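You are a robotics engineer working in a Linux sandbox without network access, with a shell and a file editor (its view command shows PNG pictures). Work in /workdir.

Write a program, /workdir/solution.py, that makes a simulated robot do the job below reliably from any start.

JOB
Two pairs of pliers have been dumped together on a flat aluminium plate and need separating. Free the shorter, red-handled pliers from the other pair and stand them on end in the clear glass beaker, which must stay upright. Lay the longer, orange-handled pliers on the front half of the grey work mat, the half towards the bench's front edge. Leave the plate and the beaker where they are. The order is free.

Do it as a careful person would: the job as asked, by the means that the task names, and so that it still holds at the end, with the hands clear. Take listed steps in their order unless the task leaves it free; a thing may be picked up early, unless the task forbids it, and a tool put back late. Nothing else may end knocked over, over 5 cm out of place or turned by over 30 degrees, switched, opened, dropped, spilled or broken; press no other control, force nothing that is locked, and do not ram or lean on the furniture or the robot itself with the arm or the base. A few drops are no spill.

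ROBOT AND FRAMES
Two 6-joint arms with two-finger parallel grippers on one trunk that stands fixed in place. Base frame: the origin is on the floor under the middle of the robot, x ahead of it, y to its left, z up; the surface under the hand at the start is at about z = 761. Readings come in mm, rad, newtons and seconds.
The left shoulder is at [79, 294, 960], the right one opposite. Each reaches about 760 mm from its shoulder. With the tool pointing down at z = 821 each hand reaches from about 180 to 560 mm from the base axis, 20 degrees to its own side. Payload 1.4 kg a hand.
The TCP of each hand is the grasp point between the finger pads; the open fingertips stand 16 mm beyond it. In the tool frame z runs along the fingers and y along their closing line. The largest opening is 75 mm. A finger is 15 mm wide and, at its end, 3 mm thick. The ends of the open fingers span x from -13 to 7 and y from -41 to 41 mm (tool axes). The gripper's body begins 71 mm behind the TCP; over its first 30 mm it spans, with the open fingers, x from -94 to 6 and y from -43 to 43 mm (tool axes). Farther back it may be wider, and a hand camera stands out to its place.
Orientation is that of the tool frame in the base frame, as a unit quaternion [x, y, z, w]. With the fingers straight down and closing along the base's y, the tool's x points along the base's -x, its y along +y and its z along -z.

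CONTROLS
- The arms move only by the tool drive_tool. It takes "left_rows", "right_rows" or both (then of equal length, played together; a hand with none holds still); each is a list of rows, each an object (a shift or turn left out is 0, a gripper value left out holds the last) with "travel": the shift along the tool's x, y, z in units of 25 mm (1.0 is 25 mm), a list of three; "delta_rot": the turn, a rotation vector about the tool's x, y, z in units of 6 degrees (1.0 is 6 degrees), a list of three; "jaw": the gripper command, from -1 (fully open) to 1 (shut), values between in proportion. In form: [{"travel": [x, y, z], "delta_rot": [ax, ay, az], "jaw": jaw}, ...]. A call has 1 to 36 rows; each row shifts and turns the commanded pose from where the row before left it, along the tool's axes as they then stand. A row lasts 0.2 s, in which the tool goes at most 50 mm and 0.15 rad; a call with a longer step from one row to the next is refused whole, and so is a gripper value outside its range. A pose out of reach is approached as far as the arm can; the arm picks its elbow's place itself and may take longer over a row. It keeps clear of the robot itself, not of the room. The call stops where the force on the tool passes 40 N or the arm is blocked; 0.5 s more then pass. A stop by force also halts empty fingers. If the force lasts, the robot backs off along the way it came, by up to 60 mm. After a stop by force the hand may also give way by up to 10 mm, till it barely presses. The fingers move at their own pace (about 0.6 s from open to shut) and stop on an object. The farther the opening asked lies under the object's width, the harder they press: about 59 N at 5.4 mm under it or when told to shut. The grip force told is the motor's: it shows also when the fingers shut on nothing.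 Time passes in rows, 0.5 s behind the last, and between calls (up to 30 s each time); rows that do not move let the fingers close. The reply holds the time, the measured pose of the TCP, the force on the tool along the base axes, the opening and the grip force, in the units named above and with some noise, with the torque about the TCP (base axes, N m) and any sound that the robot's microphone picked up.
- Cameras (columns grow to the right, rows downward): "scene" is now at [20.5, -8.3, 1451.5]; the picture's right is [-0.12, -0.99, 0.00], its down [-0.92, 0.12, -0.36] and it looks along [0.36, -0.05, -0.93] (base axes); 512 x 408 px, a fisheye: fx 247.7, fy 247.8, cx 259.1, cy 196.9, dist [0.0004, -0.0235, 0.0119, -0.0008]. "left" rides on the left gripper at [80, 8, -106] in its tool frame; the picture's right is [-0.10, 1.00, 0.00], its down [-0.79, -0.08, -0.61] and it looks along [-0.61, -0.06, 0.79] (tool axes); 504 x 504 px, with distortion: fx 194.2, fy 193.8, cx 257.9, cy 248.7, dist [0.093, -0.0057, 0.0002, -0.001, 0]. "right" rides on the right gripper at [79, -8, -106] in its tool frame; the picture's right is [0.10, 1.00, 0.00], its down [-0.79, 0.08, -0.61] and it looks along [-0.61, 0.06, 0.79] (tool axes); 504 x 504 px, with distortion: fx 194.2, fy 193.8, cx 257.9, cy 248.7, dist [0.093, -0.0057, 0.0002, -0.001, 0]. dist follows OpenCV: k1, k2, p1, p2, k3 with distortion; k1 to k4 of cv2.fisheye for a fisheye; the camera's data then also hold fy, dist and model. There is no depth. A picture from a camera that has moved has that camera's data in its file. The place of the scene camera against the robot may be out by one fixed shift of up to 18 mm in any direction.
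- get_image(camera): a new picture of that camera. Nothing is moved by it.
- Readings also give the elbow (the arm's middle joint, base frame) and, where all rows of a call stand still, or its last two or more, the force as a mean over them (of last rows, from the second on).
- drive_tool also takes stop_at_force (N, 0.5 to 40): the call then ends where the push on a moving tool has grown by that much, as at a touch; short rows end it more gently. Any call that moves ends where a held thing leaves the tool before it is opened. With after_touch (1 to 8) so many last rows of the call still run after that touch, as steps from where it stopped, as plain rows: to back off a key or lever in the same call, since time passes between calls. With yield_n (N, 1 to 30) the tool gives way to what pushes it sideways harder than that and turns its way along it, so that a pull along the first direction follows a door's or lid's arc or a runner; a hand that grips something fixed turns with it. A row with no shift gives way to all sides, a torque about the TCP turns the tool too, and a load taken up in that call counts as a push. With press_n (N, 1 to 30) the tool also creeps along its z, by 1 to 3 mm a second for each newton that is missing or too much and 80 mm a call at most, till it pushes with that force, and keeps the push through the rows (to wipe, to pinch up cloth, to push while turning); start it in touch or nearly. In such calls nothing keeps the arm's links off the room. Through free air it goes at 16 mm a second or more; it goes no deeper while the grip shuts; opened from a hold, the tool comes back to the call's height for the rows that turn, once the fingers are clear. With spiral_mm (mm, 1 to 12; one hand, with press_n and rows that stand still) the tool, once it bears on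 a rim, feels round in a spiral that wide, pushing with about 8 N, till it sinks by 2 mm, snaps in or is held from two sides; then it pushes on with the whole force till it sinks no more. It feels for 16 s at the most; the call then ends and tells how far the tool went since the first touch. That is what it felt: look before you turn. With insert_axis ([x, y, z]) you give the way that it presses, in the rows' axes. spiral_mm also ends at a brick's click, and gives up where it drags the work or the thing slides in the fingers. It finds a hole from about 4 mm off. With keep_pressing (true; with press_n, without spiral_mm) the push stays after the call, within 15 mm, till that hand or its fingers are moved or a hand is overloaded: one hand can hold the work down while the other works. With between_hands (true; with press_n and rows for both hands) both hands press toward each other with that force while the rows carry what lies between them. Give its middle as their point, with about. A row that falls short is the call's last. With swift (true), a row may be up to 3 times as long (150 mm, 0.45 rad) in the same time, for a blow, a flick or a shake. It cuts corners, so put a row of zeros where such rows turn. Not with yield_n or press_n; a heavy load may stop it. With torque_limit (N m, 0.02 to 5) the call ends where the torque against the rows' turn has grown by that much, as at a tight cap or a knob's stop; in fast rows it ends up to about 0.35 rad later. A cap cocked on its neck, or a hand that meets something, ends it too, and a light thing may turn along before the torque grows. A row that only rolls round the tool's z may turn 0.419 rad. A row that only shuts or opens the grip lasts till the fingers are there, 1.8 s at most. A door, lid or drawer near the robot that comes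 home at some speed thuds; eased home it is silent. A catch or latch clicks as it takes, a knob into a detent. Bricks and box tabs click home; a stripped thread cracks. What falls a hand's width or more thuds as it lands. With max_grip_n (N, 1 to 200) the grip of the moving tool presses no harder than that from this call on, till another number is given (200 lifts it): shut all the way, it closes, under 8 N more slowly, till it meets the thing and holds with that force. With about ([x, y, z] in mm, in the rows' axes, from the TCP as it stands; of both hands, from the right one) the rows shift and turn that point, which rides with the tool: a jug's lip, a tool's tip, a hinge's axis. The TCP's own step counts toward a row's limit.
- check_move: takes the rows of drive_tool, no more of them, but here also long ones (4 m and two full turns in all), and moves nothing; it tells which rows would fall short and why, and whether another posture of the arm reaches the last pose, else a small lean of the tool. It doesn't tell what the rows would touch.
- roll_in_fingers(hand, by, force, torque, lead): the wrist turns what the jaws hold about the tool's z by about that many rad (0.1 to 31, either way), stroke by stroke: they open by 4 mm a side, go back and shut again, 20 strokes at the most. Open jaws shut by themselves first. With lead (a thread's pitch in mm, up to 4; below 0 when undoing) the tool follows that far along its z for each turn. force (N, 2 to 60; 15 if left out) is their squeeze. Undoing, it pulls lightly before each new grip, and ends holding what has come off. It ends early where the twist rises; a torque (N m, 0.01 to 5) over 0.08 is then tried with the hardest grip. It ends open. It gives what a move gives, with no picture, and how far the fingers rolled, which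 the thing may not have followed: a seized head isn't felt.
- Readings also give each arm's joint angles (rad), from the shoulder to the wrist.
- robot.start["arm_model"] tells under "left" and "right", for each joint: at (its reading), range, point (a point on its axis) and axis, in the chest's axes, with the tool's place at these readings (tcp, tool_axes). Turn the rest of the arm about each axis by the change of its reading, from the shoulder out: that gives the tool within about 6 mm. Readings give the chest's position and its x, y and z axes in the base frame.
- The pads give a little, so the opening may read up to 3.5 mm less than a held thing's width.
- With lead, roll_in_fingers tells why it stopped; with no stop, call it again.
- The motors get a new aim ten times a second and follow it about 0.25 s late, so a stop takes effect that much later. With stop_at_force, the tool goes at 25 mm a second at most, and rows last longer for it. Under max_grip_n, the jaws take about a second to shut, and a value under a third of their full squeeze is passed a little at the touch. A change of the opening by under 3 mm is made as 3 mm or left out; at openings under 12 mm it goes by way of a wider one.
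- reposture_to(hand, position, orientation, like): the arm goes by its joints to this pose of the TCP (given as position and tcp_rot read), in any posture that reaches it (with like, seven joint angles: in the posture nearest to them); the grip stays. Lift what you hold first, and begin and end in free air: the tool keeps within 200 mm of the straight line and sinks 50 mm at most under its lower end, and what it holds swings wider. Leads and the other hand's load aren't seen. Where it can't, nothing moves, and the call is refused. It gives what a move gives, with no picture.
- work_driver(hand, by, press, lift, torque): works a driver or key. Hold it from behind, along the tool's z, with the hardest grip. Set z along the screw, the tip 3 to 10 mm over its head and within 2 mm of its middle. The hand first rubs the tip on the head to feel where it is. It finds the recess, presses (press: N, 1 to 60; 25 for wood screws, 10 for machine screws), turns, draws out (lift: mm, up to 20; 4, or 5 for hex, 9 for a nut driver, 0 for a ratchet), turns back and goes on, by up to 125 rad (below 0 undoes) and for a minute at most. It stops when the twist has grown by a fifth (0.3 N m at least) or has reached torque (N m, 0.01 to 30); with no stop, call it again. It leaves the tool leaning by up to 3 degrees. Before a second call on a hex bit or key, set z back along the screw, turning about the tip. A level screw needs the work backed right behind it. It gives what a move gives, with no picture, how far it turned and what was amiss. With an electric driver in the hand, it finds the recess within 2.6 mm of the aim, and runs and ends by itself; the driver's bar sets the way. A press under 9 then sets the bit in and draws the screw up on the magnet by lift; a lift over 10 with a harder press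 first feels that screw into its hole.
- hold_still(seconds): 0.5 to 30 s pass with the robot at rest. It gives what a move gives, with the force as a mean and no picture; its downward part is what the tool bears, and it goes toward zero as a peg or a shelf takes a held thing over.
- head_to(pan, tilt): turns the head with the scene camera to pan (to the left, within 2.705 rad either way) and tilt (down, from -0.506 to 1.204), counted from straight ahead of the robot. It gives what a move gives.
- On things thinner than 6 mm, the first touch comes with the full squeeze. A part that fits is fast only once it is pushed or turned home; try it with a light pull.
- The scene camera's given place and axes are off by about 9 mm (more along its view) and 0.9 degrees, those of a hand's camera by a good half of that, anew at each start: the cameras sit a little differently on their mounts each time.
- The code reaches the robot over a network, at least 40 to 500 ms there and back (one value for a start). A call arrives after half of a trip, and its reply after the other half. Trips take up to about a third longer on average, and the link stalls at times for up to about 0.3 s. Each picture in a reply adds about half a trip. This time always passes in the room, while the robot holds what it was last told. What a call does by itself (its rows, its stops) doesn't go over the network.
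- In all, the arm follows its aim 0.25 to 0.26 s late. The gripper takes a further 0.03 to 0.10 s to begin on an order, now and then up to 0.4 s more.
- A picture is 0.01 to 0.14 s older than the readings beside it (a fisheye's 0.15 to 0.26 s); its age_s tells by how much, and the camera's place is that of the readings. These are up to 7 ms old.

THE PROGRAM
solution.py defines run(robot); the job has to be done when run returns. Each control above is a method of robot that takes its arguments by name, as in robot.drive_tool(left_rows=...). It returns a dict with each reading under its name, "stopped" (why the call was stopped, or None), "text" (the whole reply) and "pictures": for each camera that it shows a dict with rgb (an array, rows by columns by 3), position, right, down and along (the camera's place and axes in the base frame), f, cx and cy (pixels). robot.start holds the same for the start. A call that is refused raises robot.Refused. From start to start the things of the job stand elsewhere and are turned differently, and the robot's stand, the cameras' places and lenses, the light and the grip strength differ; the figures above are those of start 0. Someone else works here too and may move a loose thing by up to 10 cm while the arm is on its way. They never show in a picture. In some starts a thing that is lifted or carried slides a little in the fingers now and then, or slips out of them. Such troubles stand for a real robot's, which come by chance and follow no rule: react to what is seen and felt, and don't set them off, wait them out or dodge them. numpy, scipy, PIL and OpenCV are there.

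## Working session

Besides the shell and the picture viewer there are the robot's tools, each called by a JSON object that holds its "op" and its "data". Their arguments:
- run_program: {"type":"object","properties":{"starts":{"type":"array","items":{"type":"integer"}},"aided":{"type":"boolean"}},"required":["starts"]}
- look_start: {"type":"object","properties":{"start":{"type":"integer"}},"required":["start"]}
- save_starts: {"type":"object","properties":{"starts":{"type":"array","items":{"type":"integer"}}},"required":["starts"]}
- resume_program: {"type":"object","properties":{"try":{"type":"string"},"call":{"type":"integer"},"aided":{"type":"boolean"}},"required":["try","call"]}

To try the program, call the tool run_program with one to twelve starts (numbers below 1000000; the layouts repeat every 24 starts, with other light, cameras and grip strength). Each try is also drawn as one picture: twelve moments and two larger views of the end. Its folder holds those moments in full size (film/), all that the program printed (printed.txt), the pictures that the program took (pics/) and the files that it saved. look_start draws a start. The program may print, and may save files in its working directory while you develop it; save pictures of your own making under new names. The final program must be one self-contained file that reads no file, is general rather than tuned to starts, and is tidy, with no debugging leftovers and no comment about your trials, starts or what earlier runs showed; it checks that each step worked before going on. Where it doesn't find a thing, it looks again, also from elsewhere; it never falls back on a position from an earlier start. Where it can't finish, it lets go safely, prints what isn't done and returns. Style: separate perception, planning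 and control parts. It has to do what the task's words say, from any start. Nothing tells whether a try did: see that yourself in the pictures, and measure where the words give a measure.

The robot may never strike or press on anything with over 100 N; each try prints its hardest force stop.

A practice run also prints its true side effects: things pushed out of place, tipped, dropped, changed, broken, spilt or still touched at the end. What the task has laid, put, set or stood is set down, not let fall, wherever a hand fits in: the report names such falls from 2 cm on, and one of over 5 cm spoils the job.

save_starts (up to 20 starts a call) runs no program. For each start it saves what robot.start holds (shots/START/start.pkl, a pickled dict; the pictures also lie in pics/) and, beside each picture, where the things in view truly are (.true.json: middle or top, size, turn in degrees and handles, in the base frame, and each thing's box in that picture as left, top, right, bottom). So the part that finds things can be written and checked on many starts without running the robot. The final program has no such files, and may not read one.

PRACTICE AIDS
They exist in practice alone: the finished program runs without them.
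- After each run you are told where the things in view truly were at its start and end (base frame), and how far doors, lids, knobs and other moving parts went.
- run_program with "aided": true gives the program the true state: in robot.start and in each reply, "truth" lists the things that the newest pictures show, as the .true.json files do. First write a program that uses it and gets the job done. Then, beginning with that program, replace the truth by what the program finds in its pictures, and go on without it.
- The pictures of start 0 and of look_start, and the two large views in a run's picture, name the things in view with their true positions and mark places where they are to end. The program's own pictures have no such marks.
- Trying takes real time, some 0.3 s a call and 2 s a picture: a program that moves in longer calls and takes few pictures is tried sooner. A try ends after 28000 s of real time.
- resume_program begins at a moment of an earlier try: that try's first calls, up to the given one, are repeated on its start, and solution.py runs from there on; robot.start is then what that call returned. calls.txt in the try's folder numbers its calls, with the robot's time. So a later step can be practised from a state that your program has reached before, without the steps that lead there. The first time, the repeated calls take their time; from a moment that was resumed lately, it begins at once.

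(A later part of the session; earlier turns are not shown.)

View /workdir/dev/a.png

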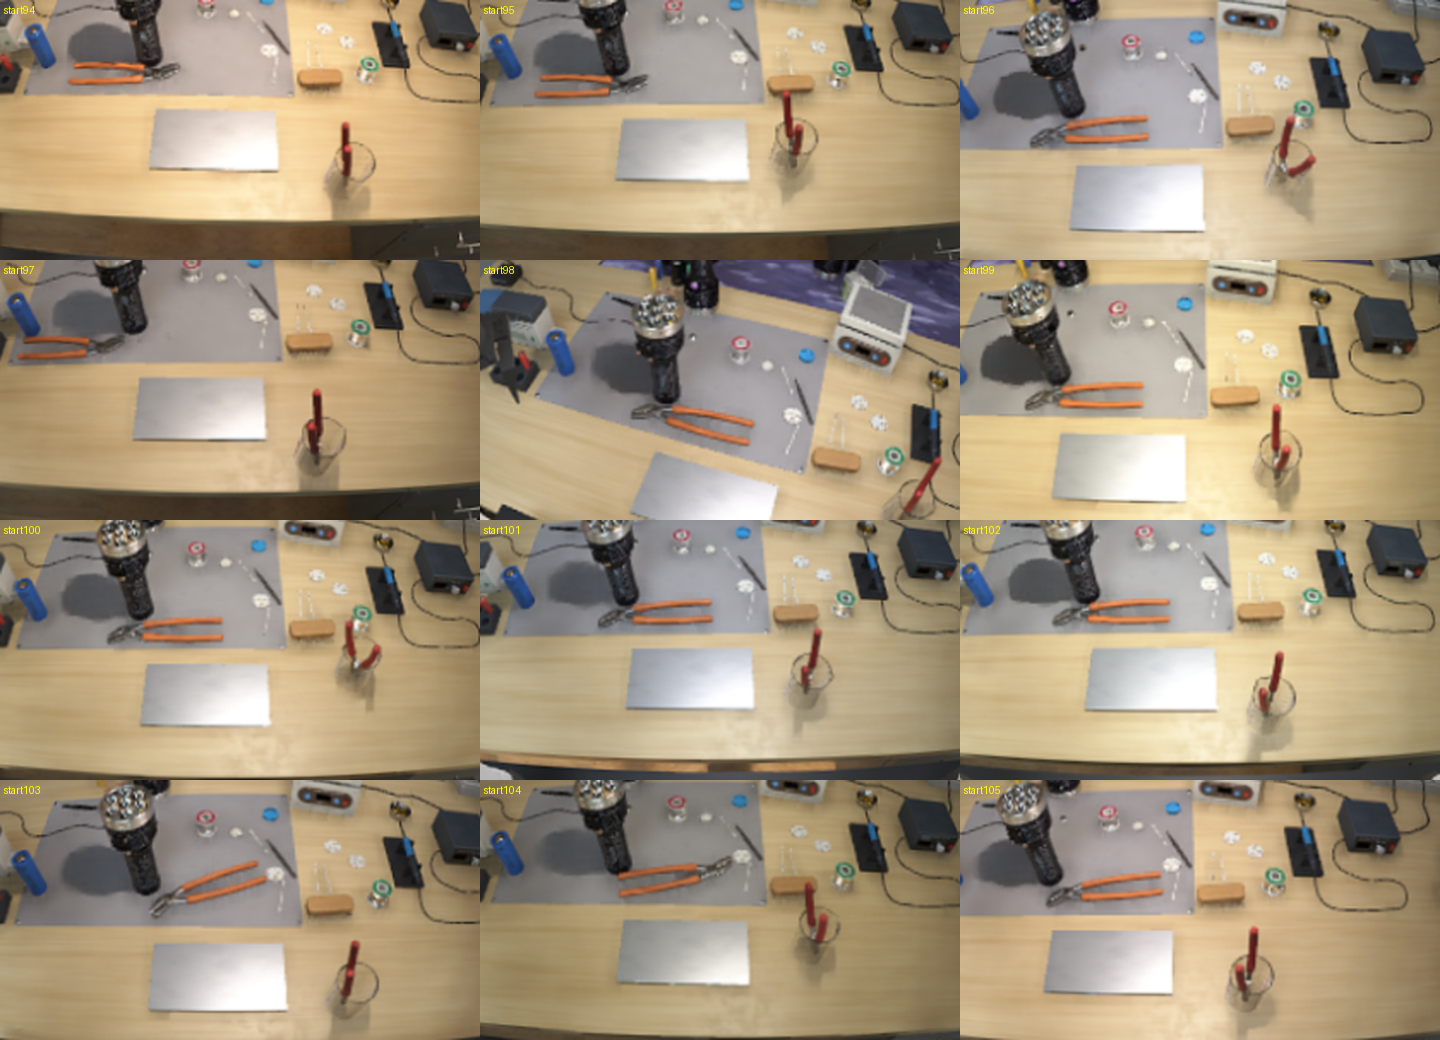

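View /workdir/runs/045_start100/film.png

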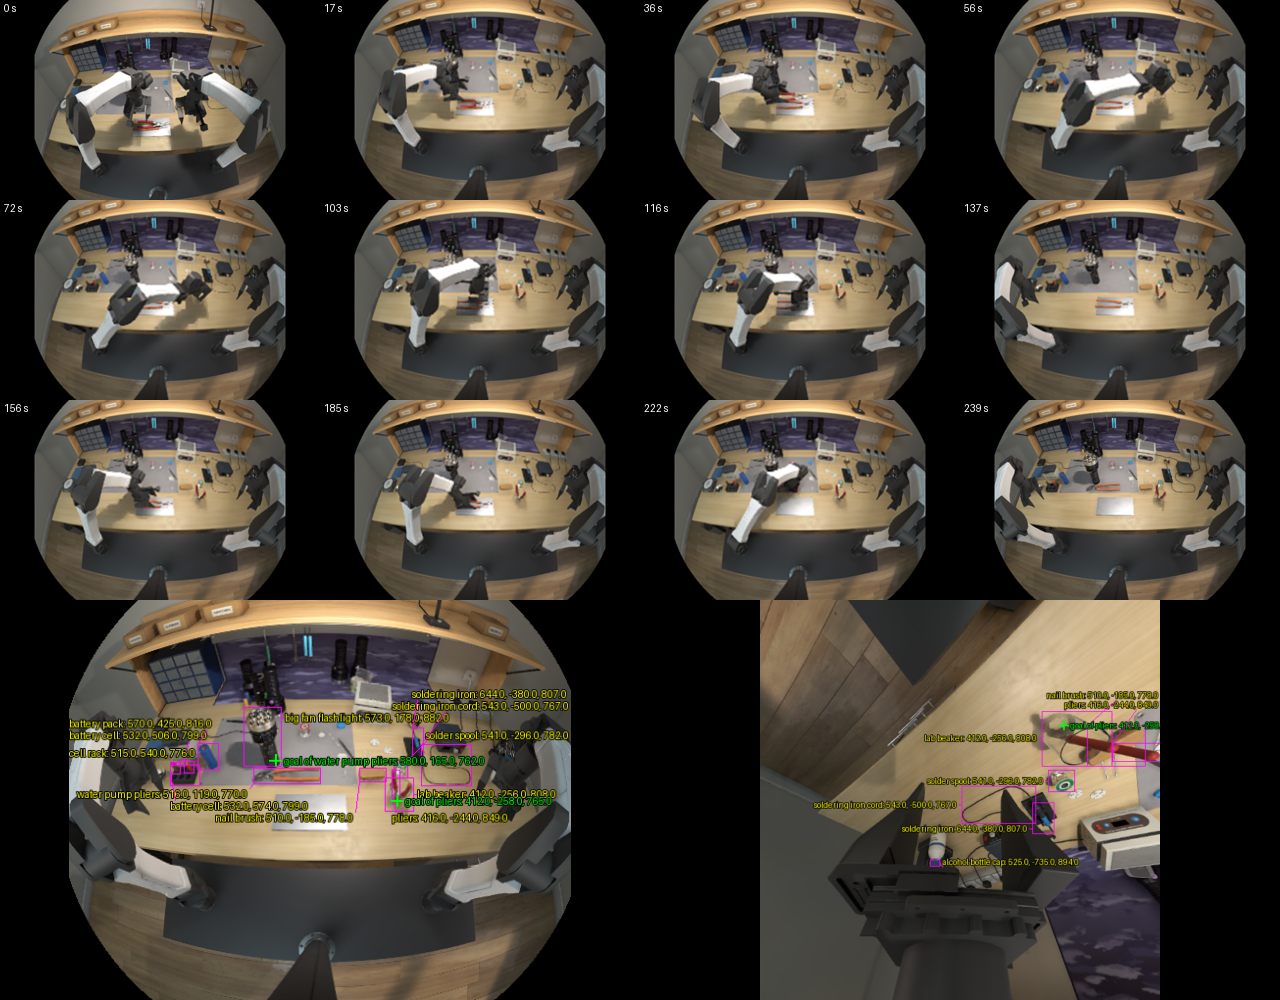

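{"op": "run_program", "data": {"starts": [106,107,108,109,110,111,112,113,114,115,116,117]}}

```text
start 106: the program ran to its end; ended at 241 s after 169 calls; force stops 0; side effects: none; picture: runs/046_start106/film.png
truly, at the start (base frame, mm): pliers middle [370.0, 85.0, 789.0], turned -91.0 degrees; beaker top [400.0, -258.0, 765.0], turned -70.0 degrees; water pump pliers middle [370.0, 79.0, 777.0], turned -90.0 degrees; grey work mat top [580.0, 215.0, 762.0], turned -90.0 degrees; lab beaker middle [399.0, -256.0, 808.0], turned -70.0 degrees; nail brush middle [510.0, -135.0, 778.0], turned -85.0 degrees; aluminium cooling plate middle [370.0, 80.0, 765.0], turned -90.0 degrees; big fan flashlight button middle [540.0, 238.0, 910.0], slid to -0.0 (shut 0.0, open 1.0); big fan flashlight middle [573.0, 228.0, 882.0], turned 73.0 degrees; solder spool middle [541.0, -246.0, 782.0], turned -60.0 degrees; cotton swab middle [545.0, -45.0, 764.0], turned -10.0 degrees; cotton swab middle [592.0, -144.0, 763.0], turned 4.0 degrees; cotton swab middle [596.0, -122.0, 763.0], turned -3.0 degrees; led board middle [600.0, -35.0, 764.0], turned -90.0 degrees; big fan flashlight tail cap middle [574.0, 228.0, 772.0], turned 73.0 degrees; fine tweezers arm middle [634.0, -54.0, 765.0], turned to -0.0 degrees (shut 0.0, open 2.0)
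truly, at the end (base frame, mm): pliers middle [408.0, -247.0, 849.0], turned -91.0 degrees; beaker top [401.0, -259.0, 765.0], turned -70.0 degrees; water pump pliers middle [534.0, 132.0, 770.0], turned 97.0 degrees; grey work mat top [580.0, 215.0, 762.0], turned -90.0 degrees; lab beaker middle [400.0, -257.0, 808.0], turned -70.0 degrees; big fan flashlight middle [573.0, 228.0, 882.0], turned 73.0 degrees; battery pack middle [570.0, 475.0, 816.0], turned 60.0 degrees; battery cell middle [532.0, 556.0, 799.0], turned -90.0 degrees; soldering iron cord middle [543.0, -450.0, 767.0]; alcohol bottle cap middle [525.0, -685.0, 894.0], turned -80.0 degrees; cell rack middle [515.0, 590.0, 776.0], turned -90.0 degrees; solder spool middle [541.0, -246.0, 782.0], turned -60.0 degrees; battery cell middle [532.0, 624.0, 799.0], turned -20.0 degrees; alcohol bottle middle [525.0, -685.0, 830.0], turned -80.0 degrees; soldering iron middle [644.0, -330.0, 807.0], turned 0.0 degrees; aluminium cooling plate middle [370.0, 80.0, 765.0], turned -90.0 degrees
truly, parts that move: big fan flashlight button slides from 0 (shut) to 1 (open) mm: -0 at the start, -0 to -0 on the way, -0 at the end; fine tweezers arm turns from 0 (shut) to 2 (open) degrees: -0 at the start, -0 to -0 on the way, -0 at the end; big fan flashlight cooling fan turns from 0 (shut) to 360 (open) degrees: -0 at the start, -0 to -0 on the way, -0 at the end
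Setback: the orange pliers have slipped out of the fingers.
Setback: the orange pliers have slipped out of the fingers.

start 107: the program ran to its end; ended at 329 s after 226 calls; force stops 0; side effects: none; picture: runs/046_start107/film.png
truly, at the start (base frame, mm): pliers middle [420.0, 135.0, 789.0], turned -91.0 degrees; beaker top [446.0, -98.0, 765.0], turned -114.0 degrees; water pump pliers middle [420.0, 129.0, 777.0], turned -90.0 degrees; grey work mat top [630.0, 265.0, 762.0], turned -90.0 degrees; lab beaker middle [447.0, -96.0, 808.0], turned -114.0 degrees; big fan flashlight cooling fan middle [587.0, 289.0, 940.0], turned to -0.0 degrees (shut 0.0, open 360.0); big fan flashlight button middle [590.0, 288.0, 910.0], slid to -0.0 (shut 0.0, open 1.0); aluminium cooling plate middle [420.0, 130.0, 765.0], turned -90.0 degrees; big fan flashlight middle [623.0, 278.0, 882.0], turned 73.0 degrees; nail brush middle [560.0, -85.0, 778.0], turned -85.0 degrees; big fan flashlight tail cap middle [624.0, 278.0, 772.0], turned 73.0 degrees; solder spool middle [591.0, -196.0, 782.0], turned -60.0 degrees; cotton swab middle [595.0, 5.0, 764.0], turned -10.0 degrees; battery pack middle [620.0, 525.0, 816.0], turned 60.0 degrees; cotton swab middle [642.0, -94.0, 763.0], turned 4.0 degrees; cotton swab middle [646.0, -72.0, 763.0], turned -3.0 degrees
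truly, at the end (base frame, mm): pliers middle [455.0, -86.0, 850.0], turned -113.0 degrees; beaker top [446.0, -98.0, 765.0], turned -115.0 degrees; water pump pliers middle [574.0, 208.0, 770.0], turned 92.0 degrees; grey work mat top [630.0, 265.0, 762.0], turned -90.0 degrees; big fan flashlight middle [623.0, 278.0, 882.0], turned 73.0 degrees; alcohol bottle cap middle [575.0, -635.0, 894.0], turned -80.0 degrees; aluminium cooling plate middle [422.0, 129.0, 765.0], turned -90.0 degrees; soldering iron cord middle [593.0, -400.0, 767.0]; lab beaker middle [447.0, -96.0, 808.0], turned -115.0 degrees; battery pack middle [620.0, 525.0, 816.0], turned 60.0 degrees; alcohol bottle middle [575.0, -635.0, 830.0], turned -80.0 degrees; battery cell middle [582.0, 606.0, 799.0], turned -90.0 degrees
truly, parts that move: big fan flashlight cooling fan turns from 0 (shut) to 360 (open) degrees: -0 at the start, -0 to -0 on the way, -0 at the end; big fan flashlight button slides from 0 (shut) to 1 (open) mm: -0 at the start, -0 to -0 on the way, -0 at the end; fine tweezers arm turns from 0 (shut) to 2 (open) degrees: -0 at the start, -0 to -0 on the way, -0 at the end
Setback: the orange pliers are not where they were.
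Setback: the orange pliers have slipped out of the fingers.
Setback: the orange pliers have slipped out of the fingers.

start 108: the program ran to its end; ended at 230 s after 151 calls; force stops 0; side effects: none; picture: runs/046_start108/film.png
truly, at the start (base frame, mm): pliers middle [420.0, 85.0, 789.0], turned -91.0 degrees; beaker top [326.0, -238.0, 765.0], turned 119.0 degrees; water pump pliers middle [420.0, 79.0, 777.0], turned -90.0 degrees; grey work mat top [630.0, 215.0, 762.0], turned -90.0 degrees; lab beaker middle [327.0, -240.0, 808.0], turned 119.0 degrees; aluminium cooling plate middle [420.0, 80.0, 765.0], turned -90.0 degrees; big fan flashlight button middle [590.0, 238.0, 910.0], slid to -0.0 (shut 0.0, open 1.0); nail brush middle [560.0, -135.0, 778.0], turned -85.0 degrees; big fan flashlight middle [623.0, 228.0, 882.0], turned 73.0 degrees; solder spool middle [591.0, -246.0, 782.0], turned -60.0 degrees; cotton swab middle [595.0, -45.0, 764.0], turned -10.0 degrees; big fan flashlight tail cap middle [624.0, 228.0, 772.0], turned 73.0 degrees; cotton swab middle [642.0, -144.0, 763.0], turned 4.0 degrees; cotton swab middle [646.0, -122.0, 763.0], turned -3.0 degrees; led board middle [650.0, -35.0, 764.0], turned -90.0 degrees; fine tweezers arm middle [684.0, -54.0, 765.0], turned to -0.0 degrees (shut 0.0, open 2.0)
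truly, at the end (base frame, mm): pliers middle [338.0, -237.0, 849.0], turned -145.0 degrees; water pump pliers middle [570.0, 116.0, 770.0], turned 93.0 degrees; grey work mat top [630.0, 215.0, 762.0], turned -90.0 degrees; lab beaker middle [327.0, -240.0, 808.0], turned 119.0 degrees; big fan flashlight middle [623.0, 228.0, 882.0], turned 73.0 degrees; battery cell middle [582.0, 556.0, 799.0], turned -90.0 degrees; battery pack middle [620.0, 475.0, 816.0], turned 60.0 degrees; soldering iron cord middle [593.0, -450.0, 767.0]; cell rack middle [565.0, 590.0, 776.0], turned -90.0 degrees; alcohol bottle cap middle [575.0, -685.0, 894.0], turned -80.0 degrees; solder spool middle [591.0, -246.0, 782.0], turned -60.0 degrees
truly, parts that move: big fan flashlight button slides from 0 (shut) to 1 (open) mm: -0 at the start, -0 to -0 on the way, -0 at the end; fine tweezers arm turns from 0 (shut) to 2 (open) degrees: -0 at the start, -0 to -0 on the way, -0 at the end; big fan flashlight cooling fan turns from 0 (shut) to 360 (open) degrees: -0 at the start, -0 to -0 on the way, -0 at the end
Setback: the fingers do not get round the orange pliers.

start 109: the program ran to its end; ended at 621 s after 302 calls; force stops 0; side effects: beaker tipped; beaker was pushed out of place; picture: runs/046_start109/film.png
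truly, at the start (base frame, mm): pliers middle [370.0, 85.0, 789.0], turned -91.0 degrees; beaker top [358.0, -253.0, 765.0], turned 32.0 degrees; water pump pliers middle [370.0, 79.0, 777.0], turned -90.0 degrees; grey work mat top [580.0, 215.0, 762.0], turned -90.0 degrees; lab beaker middle [356.0, -254.0, 808.0], turned 32.0 degrees; nail brush middle [510.0, -135.0, 778.0], turned -85.0 degrees; aluminium cooling plate middle [370.0, 80.0, 765.0], turned -90.0 degrees; solder spool middle [541.0, -246.0, 782.0], turned -60.0 degrees; big fan flashlight button middle [540.0, 238.0, 910.0], slid to -0.0 (shut 0.0, open 1.0); big fan flashlight middle [573.0, 228.0, 882.0], turned 73.0 degrees; cotton swab middle [592.0, -144.0, 763.0], turned 4.0 degrees; cotton swab middle [596.0, -122.0, 763.0], turned -3.0 degrees; soldering iron middle [644.0, -330.0, 807.0], turned 0.0 degrees; led board middle [600.0, -35.0, 764.0], turned -90.0 degrees; led board middle [640.0, -220.0, 762.0], turned -10.0 degrees; fine tweezers arm middle [634.0, -54.0, 765.0], turned to -0.0 degrees (shut 0.0, open 2.0)
truly, at the end (base frame, mm): pliers middle [419.0, -368.0, 777.0], turned 122.0 degrees; beaker top [353.0, -294.0, 795.0], turned 37.0 degrees; water pump pliers middle [523.0, 298.0, 770.0], turned -92.0 degrees; grey work mat top [580.0, 215.0, 762.0], turned -90.0 degrees; lab beaker middle [378.0, -329.0, 795.0], turned 37.0 degrees; big fan flashlight middle [573.0, 228.0, 882.0], turned 73.0 degrees; battery pack middle [570.0, 475.0, 816.0], turned 60.0 degrees; battery cell middle [532.0, 556.0, 799.0], turned -90.0 degrees; soldering iron cord middle [543.0, -450.0, 767.0]; cell rack middle [515.0, 590.0, 776.0], turned -90.0 degrees; alcohol bottle cap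 middle [525.0, -685.0, 894.0], turned -80.0 degrees; solder spool middle [541.0, -246.0, 782.0], turned -60.0 degrees; aluminium cooling plate middle [370.0, 80.0, 765.0], turned -90.0 degrees; alcohol bottle middle [525.0, -685.0, 830.0], turned -80.0 degrees; soldering iron middle [644.0, -330.0, 807.0], turned 0.0 degrees; big fan flashlight tail cap middle [574.0, 228.0, 772.0], turned 73.0 degrees
truly, parts that move: big fan flashlight button slides from 0 (shut) to 1 (open) mm: -0 at the start, -0 to -0 on the way, -0 at the end; fine tweezers arm turns from 0 (shut) to 2 (open) degrees: -0 at the start, -0 to -0 on the way, -0 at the end; big fan flashlight cooling fan turns from 0 (shut) to 360 (open) degrees: -0 at the start, -0 to -0 on the way, -0 at the end; charger lid turns from 0 (shut) to 105 (open) degrees: -0 at the start, -0 to -0 on the way, -0 at the end; black tweezers arm turns from 0 (shut) to 4 (open) degrees: -0 at the start, -0 to -0 on the way, -0 at the end
Setback: the red pliers have slipped out of the fingers.
Setback: the beaker is not to be seen.
Setback: the beaker is not to be seen.
Setback: the beaker is not to be seen.
Setback: the beaker is not to be seen.
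Setback: the beaker is not to be seen.
Setback: the beaker is not to be seen.
Setback: the beaker is not to be seen.
Setback: the beaker is not to be seen.
Setback: the beaker is not to be seen.
Setback: the beaker is not to be seen.
Setback: the beaker is not to be seen.
Setback: the beaker is not to be seen.
Setback: the beaker is not to be seen.
Setback: the beaker is not to be seen.
Setback: the beaker is not to be seen.
Setback: the beaker is not to be seen.
Setback: the beaker is not to be seen.
Setback: the beaker is not to be seen.
Setback: the beaker is not to be seen.
Setback: the beaker is not to be seen.
Setback: the beaker is not to be seen.
Setback: the beaker is not to be seen.
Setback: the beaker is not to be seen.
Setback: the beaker is not to be seen.
Setback: the orange pliers are not where they were.
Not done: the red pliers do not stand in the beaker.

start 110: the program ran to its end; ended at 181 s after 112 calls; force stops 0; side effects: none; picture: runs/046_start110/film.png
truly, at the start (base frame, mm): pliers middle [320.0, 85.0, 789.0], turned -91.0 degrees; beaker top [348.0, -168.0, 765.0], turned -152.0 degrees; water pump pliers middle [320.0, 79.0, 777.0], turned -90.0 degrees; grey work mat top [530.0, 215.0, 762.0], turned -90.0 degrees; lab beaker middle [350.0, -167.0, 808.0], turned -152.0 degrees; big fan flashlight button middle [490.0, 238.0, 910.0], slid to -0.0 (shut 0.0, open 1.0); nail brush middle [460.0, -135.0, 778.0], turned -85.0 degrees; aluminium cooling plate middle [320.0, 80.0, 765.0], turned -90.0 degrees; big fan flashlight middle [523.0, 228.0, 882.0], turned 73.0 degrees; solder spool middle [491.0, -246.0, 782.0], turned -60.0 degrees; cotton swab middle [495.0, -45.0, 764.0], turned -10.0 degrees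; cotton swab middle [542.0, -144.0, 763.0], turned 4.0 degrees; cotton swab middle [546.0, -122.0, 763.0], turned -3.0 degrees; big fan flashlight tail cap middle [524.0, 228.0, 772.0], turned 73.0 degrees; led board middle [550.0, -35.0, 764.0], turned -90.0 degrees; fine tweezers arm middle [584.0, -54.0, 765.0], turned to -0.0 degrees (shut 0.0, open 2.0)
truly, at the end (base frame, mm): pliers middle [362.0, -159.0, 850.0], turned -106.0 degrees; beaker top [348.0, -168.0, 765.0], turned -152.0 degrees; water pump pliers middle [468.0, 181.0, 770.0], turned 92.0 degrees; grey work mat top [530.0, 215.0, 762.0], turned -90.0 degrees; big fan flashlight middle [523.0, 228.0, 882.0], turned 73.0 degrees; battery pack middle [520.0, 475.0, 816.0], turned 60.0 degrees; lab beaker middle [350.0, -167.0, 808.0], turned -152.0 degrees; battery cell middle [482.0, 556.0, 799.0], turned -90.0 degrees; soldering iron cord middle [493.0, -450.0, 767.0]; alcohol bottle cap middle [475.0, -685.0, 894.0], turned -80.0 degrees; cell rack middle [465.0, 590.0, 776.0], turned -90.0 degrees; solder spool middle [491.0, -246.0, 782.0], turned -60.0 degrees; battery cell middle [482.0, 624.0, 799.0], turned -20.0 degrees; soldering iron middle [594.0, -330.0, 807.0], turned 0.0 degrees; alcohol bottle middle [475.0, -685.0, 830.0], turned -80.0 degrees; solder station heat dial middle [579.0, -511.0, 795.0], turned to -120.0 degrees (shut -120.0, open 120.0)
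truly, parts that move: big fan flashlight button slides from 0 (shut) to 1 (open) mm: -0 at the start, -0 to -0 on the way, -0 at the end; fine tweezers arm turns from 0 (shut) to 2 (open) degrees: -0 at the start, -0 to -0 on the way, -0 at the end; solder station heat dial turns from -120 (shut) to 120 (open) degrees: -120 at the start, -120 to -120 on the way, -120 at the end; big fan flashlight cooling fan turns from 0 (shut) to 360 (open) degrees: -0 at the start, -0 to -0 on the way, -0 at the end; charger lid turns from 0 (shut) to 105 (open) degrees: -0 at the start, -0 to -0 on the way, -0 at the end

start 111: the program ran to its end; ended at 192 s after 115 calls; force stops 0; side effects: none; picture: runs/046_start111/film.png
truly, at the start (base frame, mm): pliers middle [370.0, 35.0, 789.0], turned -91.0 degrees; beaker top [353.0, -290.0, 765.0], turned -176.0 degrees; water pump pliers middle [370.0, 29.0, 777.0], turned -90.0 degrees; grey work mat top [580.0, 165.0, 762.0], turned -90.0 degrees; lab beaker middle [355.0, -290.0, 808.0], turned -176.0 degrees; nail brush middle [510.0, -185.0, 778.0], turned -85.0 degrees; solder spool middle [541.0, -296.0, 782.0], turned -60.0 degrees; aluminium cooling plate middle [370.0, 30.0, 765.0], turned -90.0 degrees; cotton swab middle [545.0, -95.0, 764.0], turned -10.0 degrees; cotton swab middle [592.0, -194.0, 763.0], turned 4.0 degrees; cotton swab middle [596.0, -172.0, 763.0], turned -3.0 degrees; big fan flashlight middle [573.0, 178.0, 882.0], turned 73.0 degrees; soldering iron middle [644.0, -380.0, 807.0], turned 0.0 degrees; led board middle [600.0, -85.0, 764.0], turned -90.0 degrees; led board middle [640.0, -270.0, 762.0], turned -10.0 degrees; fine tweezers arm middle [634.0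, -104.0, 765.0], turned to -0.0 degrees (shut 0.0, open 2.0)
truly, at the end (base frame, mm): pliers middle [356.0, -275.0, 850.0], turned -86.0 degrees; water pump pliers middle [510.0, 211.0, 770.0], turned -92.0 degrees; grey work mat top [580.0, 165.0, 762.0], turned -90.0 degrees; lab beaker middle [355.0, -290.0, 808.0], turned -175.0 degrees; battery cell middle [532.0, 506.0, 799.0], turned -90.0 degrees; battery pack middle [570.0, 425.0, 816.0], turned 60.0 degrees; cell rack middle [515.0, 540.0, 776.0], turned -90.0 degrees; battery cell middle [532.0, 574.0, 799.0], turned -20.0 degrees; solder spool middle [541.0, -296.0, 782.0], turned -60.0 degrees; soldering iron cord middle [543.0, -500.0, 767.0]; big fan flashlight middle [573.0, 178.0, 882.0], turned 73.0 degrees; nail brush middle [510.0, -185.0, 778.0], turned -85.0 degrees; soldering iron middle [644.0, -380.0, 807.0], turned 0.0 degrees; charger lid middle [638.0, 580.0, 871.0], turned to -0.0 degrees (shut 0.0, open 105.0)
truly, parts that move: fine tweezers arm turns from 0 (shut) to 2 (open) degrees: -0 at the start, -0 to -0 on the way, -0 at the end; charger go key slides from 0 (shut) to 2 (open) mm: -0 at the start, -0 to -0 on the way, -0 at the end; big fan flashlight button slides from 0 (shut) to 1 (open) mm: -0 at the start, -0 to -0 on the way, -0 at the end; big fan flashlight cooling fan turns from 0 (shut) to 360 (open) degrees: -0 at the start, -0 to -0 on the way, -0 at the end; charger lid turns from 0 (shut) to 105 (open) degrees: -0 at the start, -0 to -0 on the way, -0 at the end; black tweezers arm turns from 0 (shut) to 4 (open) degrees: -0 at the start, -0 to -0 on the way, -0 at the end

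start 112: the program ran to its end; ended at 159 s after 106 calls; force stops 0; side effects: none; picture: runs/046_start112/film.png
truly, at the start (base frame, mm): pliers middle [420.0, 35.0, 789.0], turned -91.0 degrees; beaker top [444.0, -166.0, 765.0], turned -94.0 degrees; water pump pliers middle [420.0, 29.0, 777.0], turned -90.0 degrees; grey work mat top [630.0, 165.0, 762.0], turned -90.0 degrees; lab beaker middle [444.0, -164.0, 808.0], turned -94.0 degrees; nail brush middle [560.0, -185.0, 778.0], turned -85.0 degrees; aluminium cooling plate middle [420.0, 30.0, 765.0], turned -90.0 degrees; solder spool middle [591.0, -296.0, 782.0], turned -60.0 degrees; cotton swab middle [595.0, -95.0, 764.0], turned -10.0 degrees; cotton swab middle [642.0, -194.0, 763.0], turned 4.0 degrees; cotton swab middle [646.0, -172.0, 763.0], turned -3.0 degrees; big fan flashlight button middle [590.0, 188.0, 910.0], slid to -0.0 (shut 0.0, open 1.0); led board middle [650.0, -85.0, 764.0], turned -90.0 degrees; big fan flashlight middle [623.0, 178.0, 882.0], turned 73.0 degrees; fine tweezers arm middle [684.0, -104.0, 765.0], turned to -0.0 degrees (shut 0.0, open 2.0); led board middle [690.0, -270.0, 762.0], turned -10.0 degrees
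truly, at the end (base frame, mm): pliers middle [452.0, -157.0, 848.0], turned -113.0 degrees; beaker top [444.0, -166.0, 765.0], turned -94.0 degrees; water pump pliers middle [566.0, 229.0, 770.0], turned -93.0 degrees; grey work mat top [630.0, 165.0, 762.0], turned -90.0 degrees; lab beaker middle [444.0, -164.0, 808.0], turned -94.0 degrees; battery cell middle [582.0, 506.0, 799.0], turned -90.0 degrees; cell rack middle [565.0, 540.0, 776.0], turned -90.0 degrees; battery pack middle [620.0, 425.0, 816.0], turned 60.0 degrees; battery cell middle [582.0, 574.0, 799.0], turned -20.0 degrees; solder spool middle [591.0, -296.0, 782.0], turned -60.0 degrees; soldering iron cord middle [593.0, -500.0, 767.0]; big fan flashlight middle [623.0, 178.0, 882.0], turned 73.0 degrees
truly, parts that move: big fan flashlight button slides from 0 (shut) to 1 (open) mm: -0 at the start, -0 to -0 on the way, -0 at the end; fine tweezers arm turns from 0 (shut) to 2 (open) degrees: -0 at the start, -0 to -0 on the way, -0 at the end; big fan flashlight cooling fan turns from 0 (shut) to 360 (open) degrees: -0 at the start, -0 to -0 on the way, -0 at the end; black tweezers arm turns from 0 (shut) to 4 (open) degrees: -0 at the start, -0 to -0 on the way, -0 at the end

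start 113: the program ran to its end; ended at 738 s after 398 calls; force stops 0; side effects: none; picture: runs/046_start113/film.png
truly, at the start (base frame, mm): pliers middle [370.0, 135.0, 789.0], turned -91.0 degrees; water pump pliers middle [370.0, 129.0, 777.0], turned -90.0 degrees; grey work mat top [580.0, 265.0, 762.0], turned -90.0 degrees; aluminium cooling plate middle [370.0, 130.0, 765.0], turned -90.0 degrees; lab beaker middle [347.0, -266.0, 808.0], turned -26.0 degrees; big fan flashlight button middle [540.0, 288.0, 910.0], slid to -0.0 (shut 0.0, open 1.0); big fan flashlight middle [573.0, 278.0, 882.0], turned 73.0 degrees; nail brush middle [510.0, -85.0, 778.0], turned -85.0 degrees; solder spool middle [541.0, -196.0, 782.0], turned -60.0 degrees; big fan flashlight tail cap middle [574.0, 278.0, 772.0], turned 73.0 degrees; cotton swab middle [545.0, 5.0, 764.0], turned -10.0 degrees; cotton swab middle [592.0, -94.0, 763.0], turned 4.0 degrees; cotton swab middle [596.0, -72.0, 763.0], turned -3.0 degrees; led board middle [600.0, 15.0, 764.0], turned -90.0 degrees; soldering iron middle [644.0, -280.0, 807.0], turned 0.0 degrees; led board middle [640.0, -170.0, 762.0], turned -10.0 degrees
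truly, at the end (base frame, mm): pliers middle [495.0, -170.0, 787.0], turned 35.0 degrees; water pump pliers middle [515.0, 213.0, 770.0], turned 93.0 degrees; grey work mat top [580.0, 265.0, 762.0], turned -90.0 degrees; lab beaker middle [347.0, -266.0, 808.0], turned -26.0 degrees; big fan flashlight middle [573.0, 278.0, 882.0], turned 73.0 degrees; alcohol bottle cap middle [525.0, -635.0, 894.0], turned -80.0 degrees; soldering iron cord middle [543.0, -400.0, 767.0]; battery pack middle [570.0, 525.0, 816.0], turned 60.0 degrees; battery cell middle [532.0, 606.0, 799.0], turned -90.0 degrees; alcohol bottle middle [525.0, -635.0, 830.0], turned -80.0 degrees; aluminium cooling plate middle [370.0, 130.0, 765.0], turned -90.0 degrees; cell rack middle [515.0, 640.0, 776.0], turned -90.0 degrees; solder spool middle [548.0, -193.0, 782.0], turned -63.0 degrees; big fan flashlight tail cap middle [574.0, 278.0, 772.0], turned 73.0 degrees; battery cell middle [532.0, 674.0, 799.0], turned -20.0 degrees; soldering iron middle [644.0, -280.0, 807.0], turned 0.0 degrees
truly, parts that move: big fan flashlight button slides from 0 (shut) to 1 (open) mm: -0 at the start, -0 to -0 on the way, -0 at the end; fine tweezers arm turns from 0 (shut) to 2 (open) degrees: -0 at the start, -0 to -0 on the way, -0 at the end; solder station heat dial turns from -120 (shut) to 120 (open) degrees: -120 at the start, -120 to -120 on the way, -120 at the end; big fan flashlight cooling fan turns from 0 (shut) to 360 (open) degrees: -0 at the start, -0 to -0 on the way, -0 at the end
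Setback: the red pliers have slipped out of the fingers.
Setback: the red pliers are not where they were.
Setback: the red pliers have slipped out of the fingers.
Setback: the pliers have shifted in the fingers.
Setback: the pliers have shifted in the fingers.
Setback: the red pliers have slipped out of the fingers.
Setback: the red pliers have slipped out of the fingers.
Setback: the fingers do not get round the red pliers.
Setback: the fingers do not get round the red pliers.
Setback: no hand has a useful grip on the red pliers.
Setback: no hand has a useful grip on the red pliers.
Setback: no hand has a useful grip on the red pliers.
Setback: no hand has a useful grip on the red pliers.
Setback: no hand has a useful grip on the red pliers.
Setback: no hand has a useful grip on the red pliers.
Setback: no hand has a useful grip on the red pliers.
Setback: no hand has a useful grip on the red pliers.
Setback: no hand has a useful grip on the red pliers.
Setback: no hand has a useful grip on the red pliers.
Setback: no hand has a useful grip on the red pliers.
Setback: no hand has a useful grip on the red pliers.
Setback: no hand has a useful grip on the red pliers.
Setback: no hand has a useful grip on the red pliers.
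Setback: no hand has a useful grip on the red pliers.
Setback: no hand has a useful grip on the red pliers.
Not done: the red pliers do not stand in the beaker.

start 114: the program ran to its end; ended at 136 s after 100 calls; force stops 0; side effects: none; picture: runs/046_start114/film.png
truly, at the start (base frame, mm): pliers middle [370.0, 85.0, 789.0], turned -91.0 degrees; water pump pliers middle [370.0, 79.0, 777.0], turned -90.0 degrees; grey work mat top [580.0, 215.0, 762.0], turned -90.0 degrees; lab beaker middle [336.0, -187.0, 808.0], turned 27.0 degrees; big fan flashlight button middle [540.0, 238.0, 910.0], slid to -0.0 (shut 0.0, open 1.0); aluminium cooling plate middle [370.0, 80.0, 765.0], turned -90.0 degrees; big fan flashlight middle [573.0, 228.0, 882.0], turned 73.0 degrees; nail brush middle [510.0, -135.0, 778.0], turned -85.0 degrees; big fan flashlight tail cap middle [574.0, 228.0, 772.0], turned 73.0 degrees; solder spool middle [541.0, -246.0, 782.0], turned -60.0 degrees; cotton swab middle [545.0, -45.0, 764.0], turned -10.0 degrees; cotton swab middle [592.0, -144.0, 763.0], turned 4.0 degrees; cotton swab middle [596.0, -122.0, 763.0], turned -3.0 degrees; led board middle [600.0, -35.0, 764.0], turned -90.0 degrees; battery pack middle [570.0, 475.0, 816.0], turned 60.0 degrees; fine tweezers arm middle [634.0, -54.0, 765.0], turned to -0.0 degrees (shut 0.0, open 2.0)
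truly, at the end (base frame, mm): pliers middle [351.0, -181.0, 850.0], turned -134.0 degrees; beaker top [338.0, -186.0, 765.0], turned 27.0 degrees; water pump pliers middle [519.0, 294.0, 770.0], turned -92.0 degrees; grey work mat top [580.0, 215.0, 762.0], turned -90.0 degrees; lab beaker middle [336.0, -187.0, 808.0], turned 27.0 degrees; big fan flashlight middle [573.0, 228.0, 882.0], turned 73.0 degrees; battery pack middle [570.0, 475.0, 816.0], turned 60.0 degrees; battery cell middle [532.0, 556.0, 799.0], turned -90.0 degrees; soldering iron cord middle [543.0, -450.0, 767.0]; cell rack middle [515.0, 590.0, 776.0], turned -90.0 degrees; alcohol bottle cap middle [525.0, -685.0, 894.0], turned -80.0 degrees; solder spool middle [541.0, -246.0, 782.0], turned -60.0 degrees; battery cell middle [532.0, 624.0, 799.0], turned -20.0 degrees; soldering iron middle [644.0, -330.0, 807.0], turned 0.0 degrees; alcohol bottle middle [525.0, -685.0, 830.0], turned -80.0 degrees; aluminium cooling plate middle [371.0, 80.0, 765.0], turned -90.0 degrees
truly, parts that move: big fan flashlight button slides from 0 (shut) to 1 (open) mm: -0 at the start, -0 to -0 on the way, -0 at the end; fine tweezers arm turns from 0 (shut) to 2 (open) degrees: -0 at the start, -0 to -0 on the way, -0 at the end; big fan flashlight cooling fan turns from 0 (shut) to 360 (open) degrees: -0 at the start, -0 to -0 on the way, -0 at the end; charger lid turns from 0 (shut) to 105 (open) degrees: -0 at the start, -0 to -0 on the way, -0 at the end; black tweezers arm turns from 0 (shut) to 4 (open) degrees: -0 at the start, -0 to -0 on the way, -0 at the end

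start 115: the program ran to its end; ended at 163 s after 122 calls; force stops 0; side effects: none; picture: runs/046_start115/film.png
truly, at the start (base frame, mm): pliers middle [320.0, 135.0, 789.0], turned -91.0 degrees; beaker top [291.0, -134.0, 765.0], turned 101.0 degrees; water pump pliers middle [320.0, 129.0, 777.0], turned -90.0 degrees; grey work mat top [530.0, 265.0, 762.0], turned -90.0 degrees; lab beaker middle [291.0, -136.0, 808.0], turned 101.0 degrees; big fan flashlight cooling fan middle [487.0, 289.0, 940.0], turned to -0.0 degrees (shut 0.0, open 360.0); big fan flashlight button middle [490.0, 288.0, 910.0], slid to -0.0 (shut 0.0, open 1.0); big fan flashlight middle [523.0, 278.0, 882.0], turned 73.0 degrees; nail brush middle [460.0, -85.0, 778.0], turned -85.0 degrees; aluminium cooling plate middle [320.0, 130.0, 765.0], turned -90.0 degrees; cotton swab middle [495.0, 5.0, 764.0], turned -10.0 degrees; solder spool middle [491.0, -196.0, 782.0], turned -60.0 degrees; cotton swab middle [542.0, -94.0, 763.0], turned 4.0 degrees; cotton swab middle [546.0, -72.0, 763.0], turned -3.0 degrees; led board middle [550.0, 15.0, 764.0], turned -90.0 degrees; big fan flashlight tail cap middle [524.0, 278.0, 772.0], turned 73.0 degrees
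truly, at the end (base frame, mm): pliers middle [305.0, -138.0, 851.0], turned -160.0 degrees; beaker top [291.0, -134.0, 765.0], turned 101.0 degrees; water pump pliers middle [473.0, 191.0, 770.0], turned 93.0 degrees; grey work mat top [530.0, 265.0, 762.0], turned -90.0 degrees; big fan flashlight middle [523.0, 278.0, 882.0], turned 73.0 degrees; alcohol bottle cap middle [475.0, -635.0, 894.0], turned -80.0 degrees; lab beaker middle [291.0, -136.0, 808.0], turned 101.0 degrees; soldering iron cord middle [493.0, -400.0, 767.0]; battery pack middle [520.0, 525.0, 816.0], turned 60.0 degrees; battery cell middle [482.0, 606.0, 799.0], turned -90.0 degrees; alcohol bottle middle [475.0, -635.0, 830.0], turned -80.0 degrees; aluminium cooling plate middle [321.0, 129.0, 765.0], turned -90.0 degrees; big fan flashlight tail cap middle [524.0, 278.0, 772.0], turned 73.0 degrees; solder spool middle [491.0, -196.0, 782.0], turned -60.0 degrees; soldering iron middle [594.0, -280.0, 807.0], turned 0.0 degrees; cell rack middle [465.0, 640.0, 776.0], turned -90.0 degrees
truly, parts that move: big fan flashlight cooling fan turns from 0 (shut) to 360 (open) degrees: -0 at the start, -0 to -0 on the way, -0 at the end; big fan flashlight button slides from 0 (shut) to 1 (open) mm: -0 at the start, -0 to -0 on the way, -0 at the end; fine tweezers arm turns from 0 (shut) to 2 (open) degrees: -0 at the start, -0 to -0 on the way, -0 at the end; solder station heat dial turns from -120 (shut) to 120 (open) degrees: -120 at the start, -120 to -120 on the way, -120 at the end

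start 116: the program ran to its end; ended at 226 s after 156 calls; force stops 0; side effects: none; picture: runs/046_start116/film.png
truly, at the start (base frame, mm): pliers middle [370.0, 35.0, 789.0], turned -91.0 degrees; beaker top [289.0, -189.0, 765.0], turned 118.0 degrees; water pump pliers middle [370.0, 29.0, 777.0], turned -90.0 degrees; grey work mat top [580.0, 165.0, 762.0], turned -90.0 degrees; lab beaker middle [290.0, -191.0, 808.0], turned 118.0 degrees; aluminium cooling plate middle [370.0, 30.0, 765.0], turned -90.0 degrees; big fan flashlight button middle [540.0, 188.0, 910.0], slid to -0.0 (shut 0.0, open 1.0); big fan flashlight middle [573.0, 178.0, 882.0], turned 73.0 degrees; nail brush middle [510.0, -185.0, 778.0], turned -85.0 degrees; cotton swab middle [545.0, -95.0, 764.0], turned -10.0 degrees; big fan flashlight tail cap middle [574.0, 178.0, 772.0], turned 73.0 degrees; solder spool middle [541.0, -296.0, 782.0], turned -60.0 degrees; led board middle [600.0, -85.0, 764.0], turned -90.0 degrees; cotton swab middle [596.0, -172.0, 763.0], turned -3.0 degrees; cotton swab middle [592.0, -194.0, 763.0], turned 4.0 degrees; fine tweezers arm middle [634.0, -104.0, 765.0], turned to -0.0 degrees (shut 0.0, open 2.0)
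truly, at the end (base frame, mm): pliers middle [304.0, -189.0, 851.0], turned -144.0 degrees; beaker top [289.0, -189.0, 765.0], turned 118.0 degrees; water pump pliers middle [515.0, 184.0, 770.0], turned -93.0 degrees; grey work mat top [580.0, 165.0, 762.0], turned -90.0 degrees; lab beaker middle [290.0, -191.0, 808.0], turned 118.0 degrees; battery cell middle [532.0, 506.0, 799.0], turned -90.0 degrees; battery pack middle [570.0, 425.0, 816.0], turned 60.0 degrees; cell rack middle [515.0, 540.0, 776.0], turned -90.0 degrees; battery cell middle [532.0, 574.0, 799.0], turned -20.0 degrees; solder spool middle [541.0, -296.0, 782.0], turned -60.0 degrees; soldering iron cord middle [543.0, -500.0, 767.0]; big fan flashlight middle [573.0, 178.0, 882.0], turned 73.0 degrees; nail brush middle [510.0, -185.0, 778.0], turned -85.0 degrees; soldering iron middle [644.0, -380.0, 807.0], turned 0.0 degrees; charger lid middle [638.0, 580.0, 871.0], turned to -0.0 degrees (shut 0.0, open 105.0)
truly, parts that move: big fan flashlight button slides from 0 (shut) to 1 (open) mm: -0 at the start, -0 to -0 on the way, -0 at the end; fine tweezers arm turns from 0 (shut) to 2 (open) degrees: -0 at the start, -0 to -0 on the way, -0 at the end; big fan flashlight cooling fan turns from 0 (shut) to 360 (open) degrees: -0 at the start, -0 to -0 on the way, -0 at the end; charger lid turns from 0 (shut) to 105 (open) degrees: -0 at the start, -0 to -0 on the way, -0 at the end
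Setback: the orange pliers are not where they were.

start 117: the program ran to its end; ended at 164 s after 107 calls; force stops 0; side effects: none; picture: runs/046_start117/film.png
truly, at the start (base frame, mm): pliers middle [370.0, 85.0, 789.0], turned -91.0 degrees; beaker top [407.0, -186.0, 765.0], turned 86.0 degrees; water pump pliers middle [370.0, 79.0, 777.0], turned -90.0 degrees; grey work mat top [580.0, 215.0, 762.0], turned -90.0 degrees; lab beaker middle [407.0, -188.0, 808.0], turned 86.0 degrees; big fan flashlight button middle [540.0, 238.0, 910.0], slid to -0.0 (shut 0.0, open 1.0); aluminium cooling plate middle [370.0, 80.0, 765.0], turned -90.0 degrees; big fan flashlight middle [573.0, 228.0, 882.0], turned 73.0 degrees; nail brush middle [510.0, -135.0, 778.0], turned -85.0 degrees; big fan flashlight tail cap middle [574.0, 228.0, 772.0], turned 73.0 degrees; cotton swab middle [545.0, -45.0, 764.0], turned -10.0 degrees; solder spool middle [541.0, -246.0, 782.0], turned -60.0 degrees; cotton swab middle [592.0, -144.0, 763.0], turned 4.0 degrees; cotton swab middle [596.0, -122.0, 763.0], turned -3.0 degrees; led board middle [600.0, -35.0, 764.0], turned -90.0 degrees; fine tweezers arm middle [634.0, -54.0, 765.0], turned to -0.0 degrees (shut 0.0, open 2.0)
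truly, at the end (base frame, mm): pliers middle [417.0, -177.0, 849.0], turned -117.0 degrees; beaker top [408.0, -187.0, 765.0], turned 86.0 degrees; water pump pliers middle [519.0, 164.0, 770.0], turned 92.0 degrees; grey work mat top [580.0, 215.0, 762.0], turned -90.0 degrees; lab beaker middle [407.0, -189.0, 808.0], turned 86.0 degrees; big fan flashlight middle [573.0, 228.0, 882.0], turned 73.0 degrees; battery pack middle [570.0, 475.0, 816.0], turned 60.0 degrees; battery cell middle [532.0, 556.0, 799.0], turned -90.0 degrees; soldering iron cord middle [543.0, -450.0, 767.0]; alcohol bottle cap middle [525.0, -685.0, 894.0], turned -80.0 degrees; cell rack middle [515.0, 590.0, 776.0], turned -90.0 degrees; solder spool middle [541.0, -246.0, 782.0], turned -60.0 degrees; battery cell middle [532.0, 624.0, 799.0], turned -20.0 degrees; aluminium cooling plate middle [370.0, 80.0, 765.0], turned -90.0 degrees; soldering iron middle [644.0, -330.0, 807.0], turned 0.0 degrees; alcohol bottle middle [525.0, -685.0, 830.0], turned -80.0 degrees
truly, parts that move: big fan flashlight button slides from 0 (shut) to 1 (open) mm: -0 at the start, -0 to -0 on the way, -0 at the end; fine tweezers arm turns from 0 (shut) to 2 (open) degrees: -0 at the start, -0 to -0 on the way, -0 at the end; big fan flashlight cooling fan turns from 0 (shut) to 360 (open) degrees: -0 at the start, -0 to -0 on the way, -0 at the end
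```

```bash
cd /workdir
ls runs/046_start109/pics | head -30 | tr '\n' ' '; echo; sed -n 25,62p runs/046_start109/calls.txt | cut -c1-60 | paste - - ; ls runs/046_start109/film
```

```text
000_left.json 000_left.png 000_right.json 000_right.png 000_scene.json 000_scene.png 005_scene.json 005_scene.png 008_left.json 008_left.png 012_left.json 012_left.png 020_left.json 020_left.png 025_left.json 025_left.png 033_left.json 033_left.png 038_left.json 038_left.png 043_left.json 043_left.png 056_scene.json 056_scene.png 058_scene.json 058_scene.png 061_scene.json 061_scene.png 063_scene.json 063_scene.png 
25 37.1 s drive_tool	26 39.5 s drive_tool
27 39.6 s get_image	28 48.0 s drive_tool
29 49.6 s drive_tool	30 50.8 s drive_tool
31 50.9 s get_image	32 52.7 s drive_tool
33 53.5 s drive_tool	34 54.3 s drive_tool
35 54.4 s get_image	36 55.9 s drive_tool
37 56.7 s drive_tool	38 58.5 s drive_tool
39 59.6 s drive_tool	40 60.8 s drive_tool
41 62.4 s drive_tool	42 63.8 s drive_tool
43 71.5 s drive_tool	44 72.6 s head_to
45 72.7 s get_image	46 77.5 s head_to
47 77.6 s get_image	48 82.8 s head_to
49 83.0 s get_image	50 87.8 s head_to
51 87.9 s get_image	52 93.0 s head_to
53 93.1 s get_image	54 98.5 s head_to
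55 98.6 s get_image	56 104.1 s head_to
57 104.2 s get_image	58 109.8 s head_to
59 109.9 s get_image	60 115.7 s head_to
61 115.8 s get_image	62 121.1 s head_to
00_0s.png
01_110s.png
02_228s.png
03_292s.png
04_354s.png
05_385s.png
06_427s.png
07_457s.png
08_523s.png
09_548s.png
10_611s.png
11_621s.png
```

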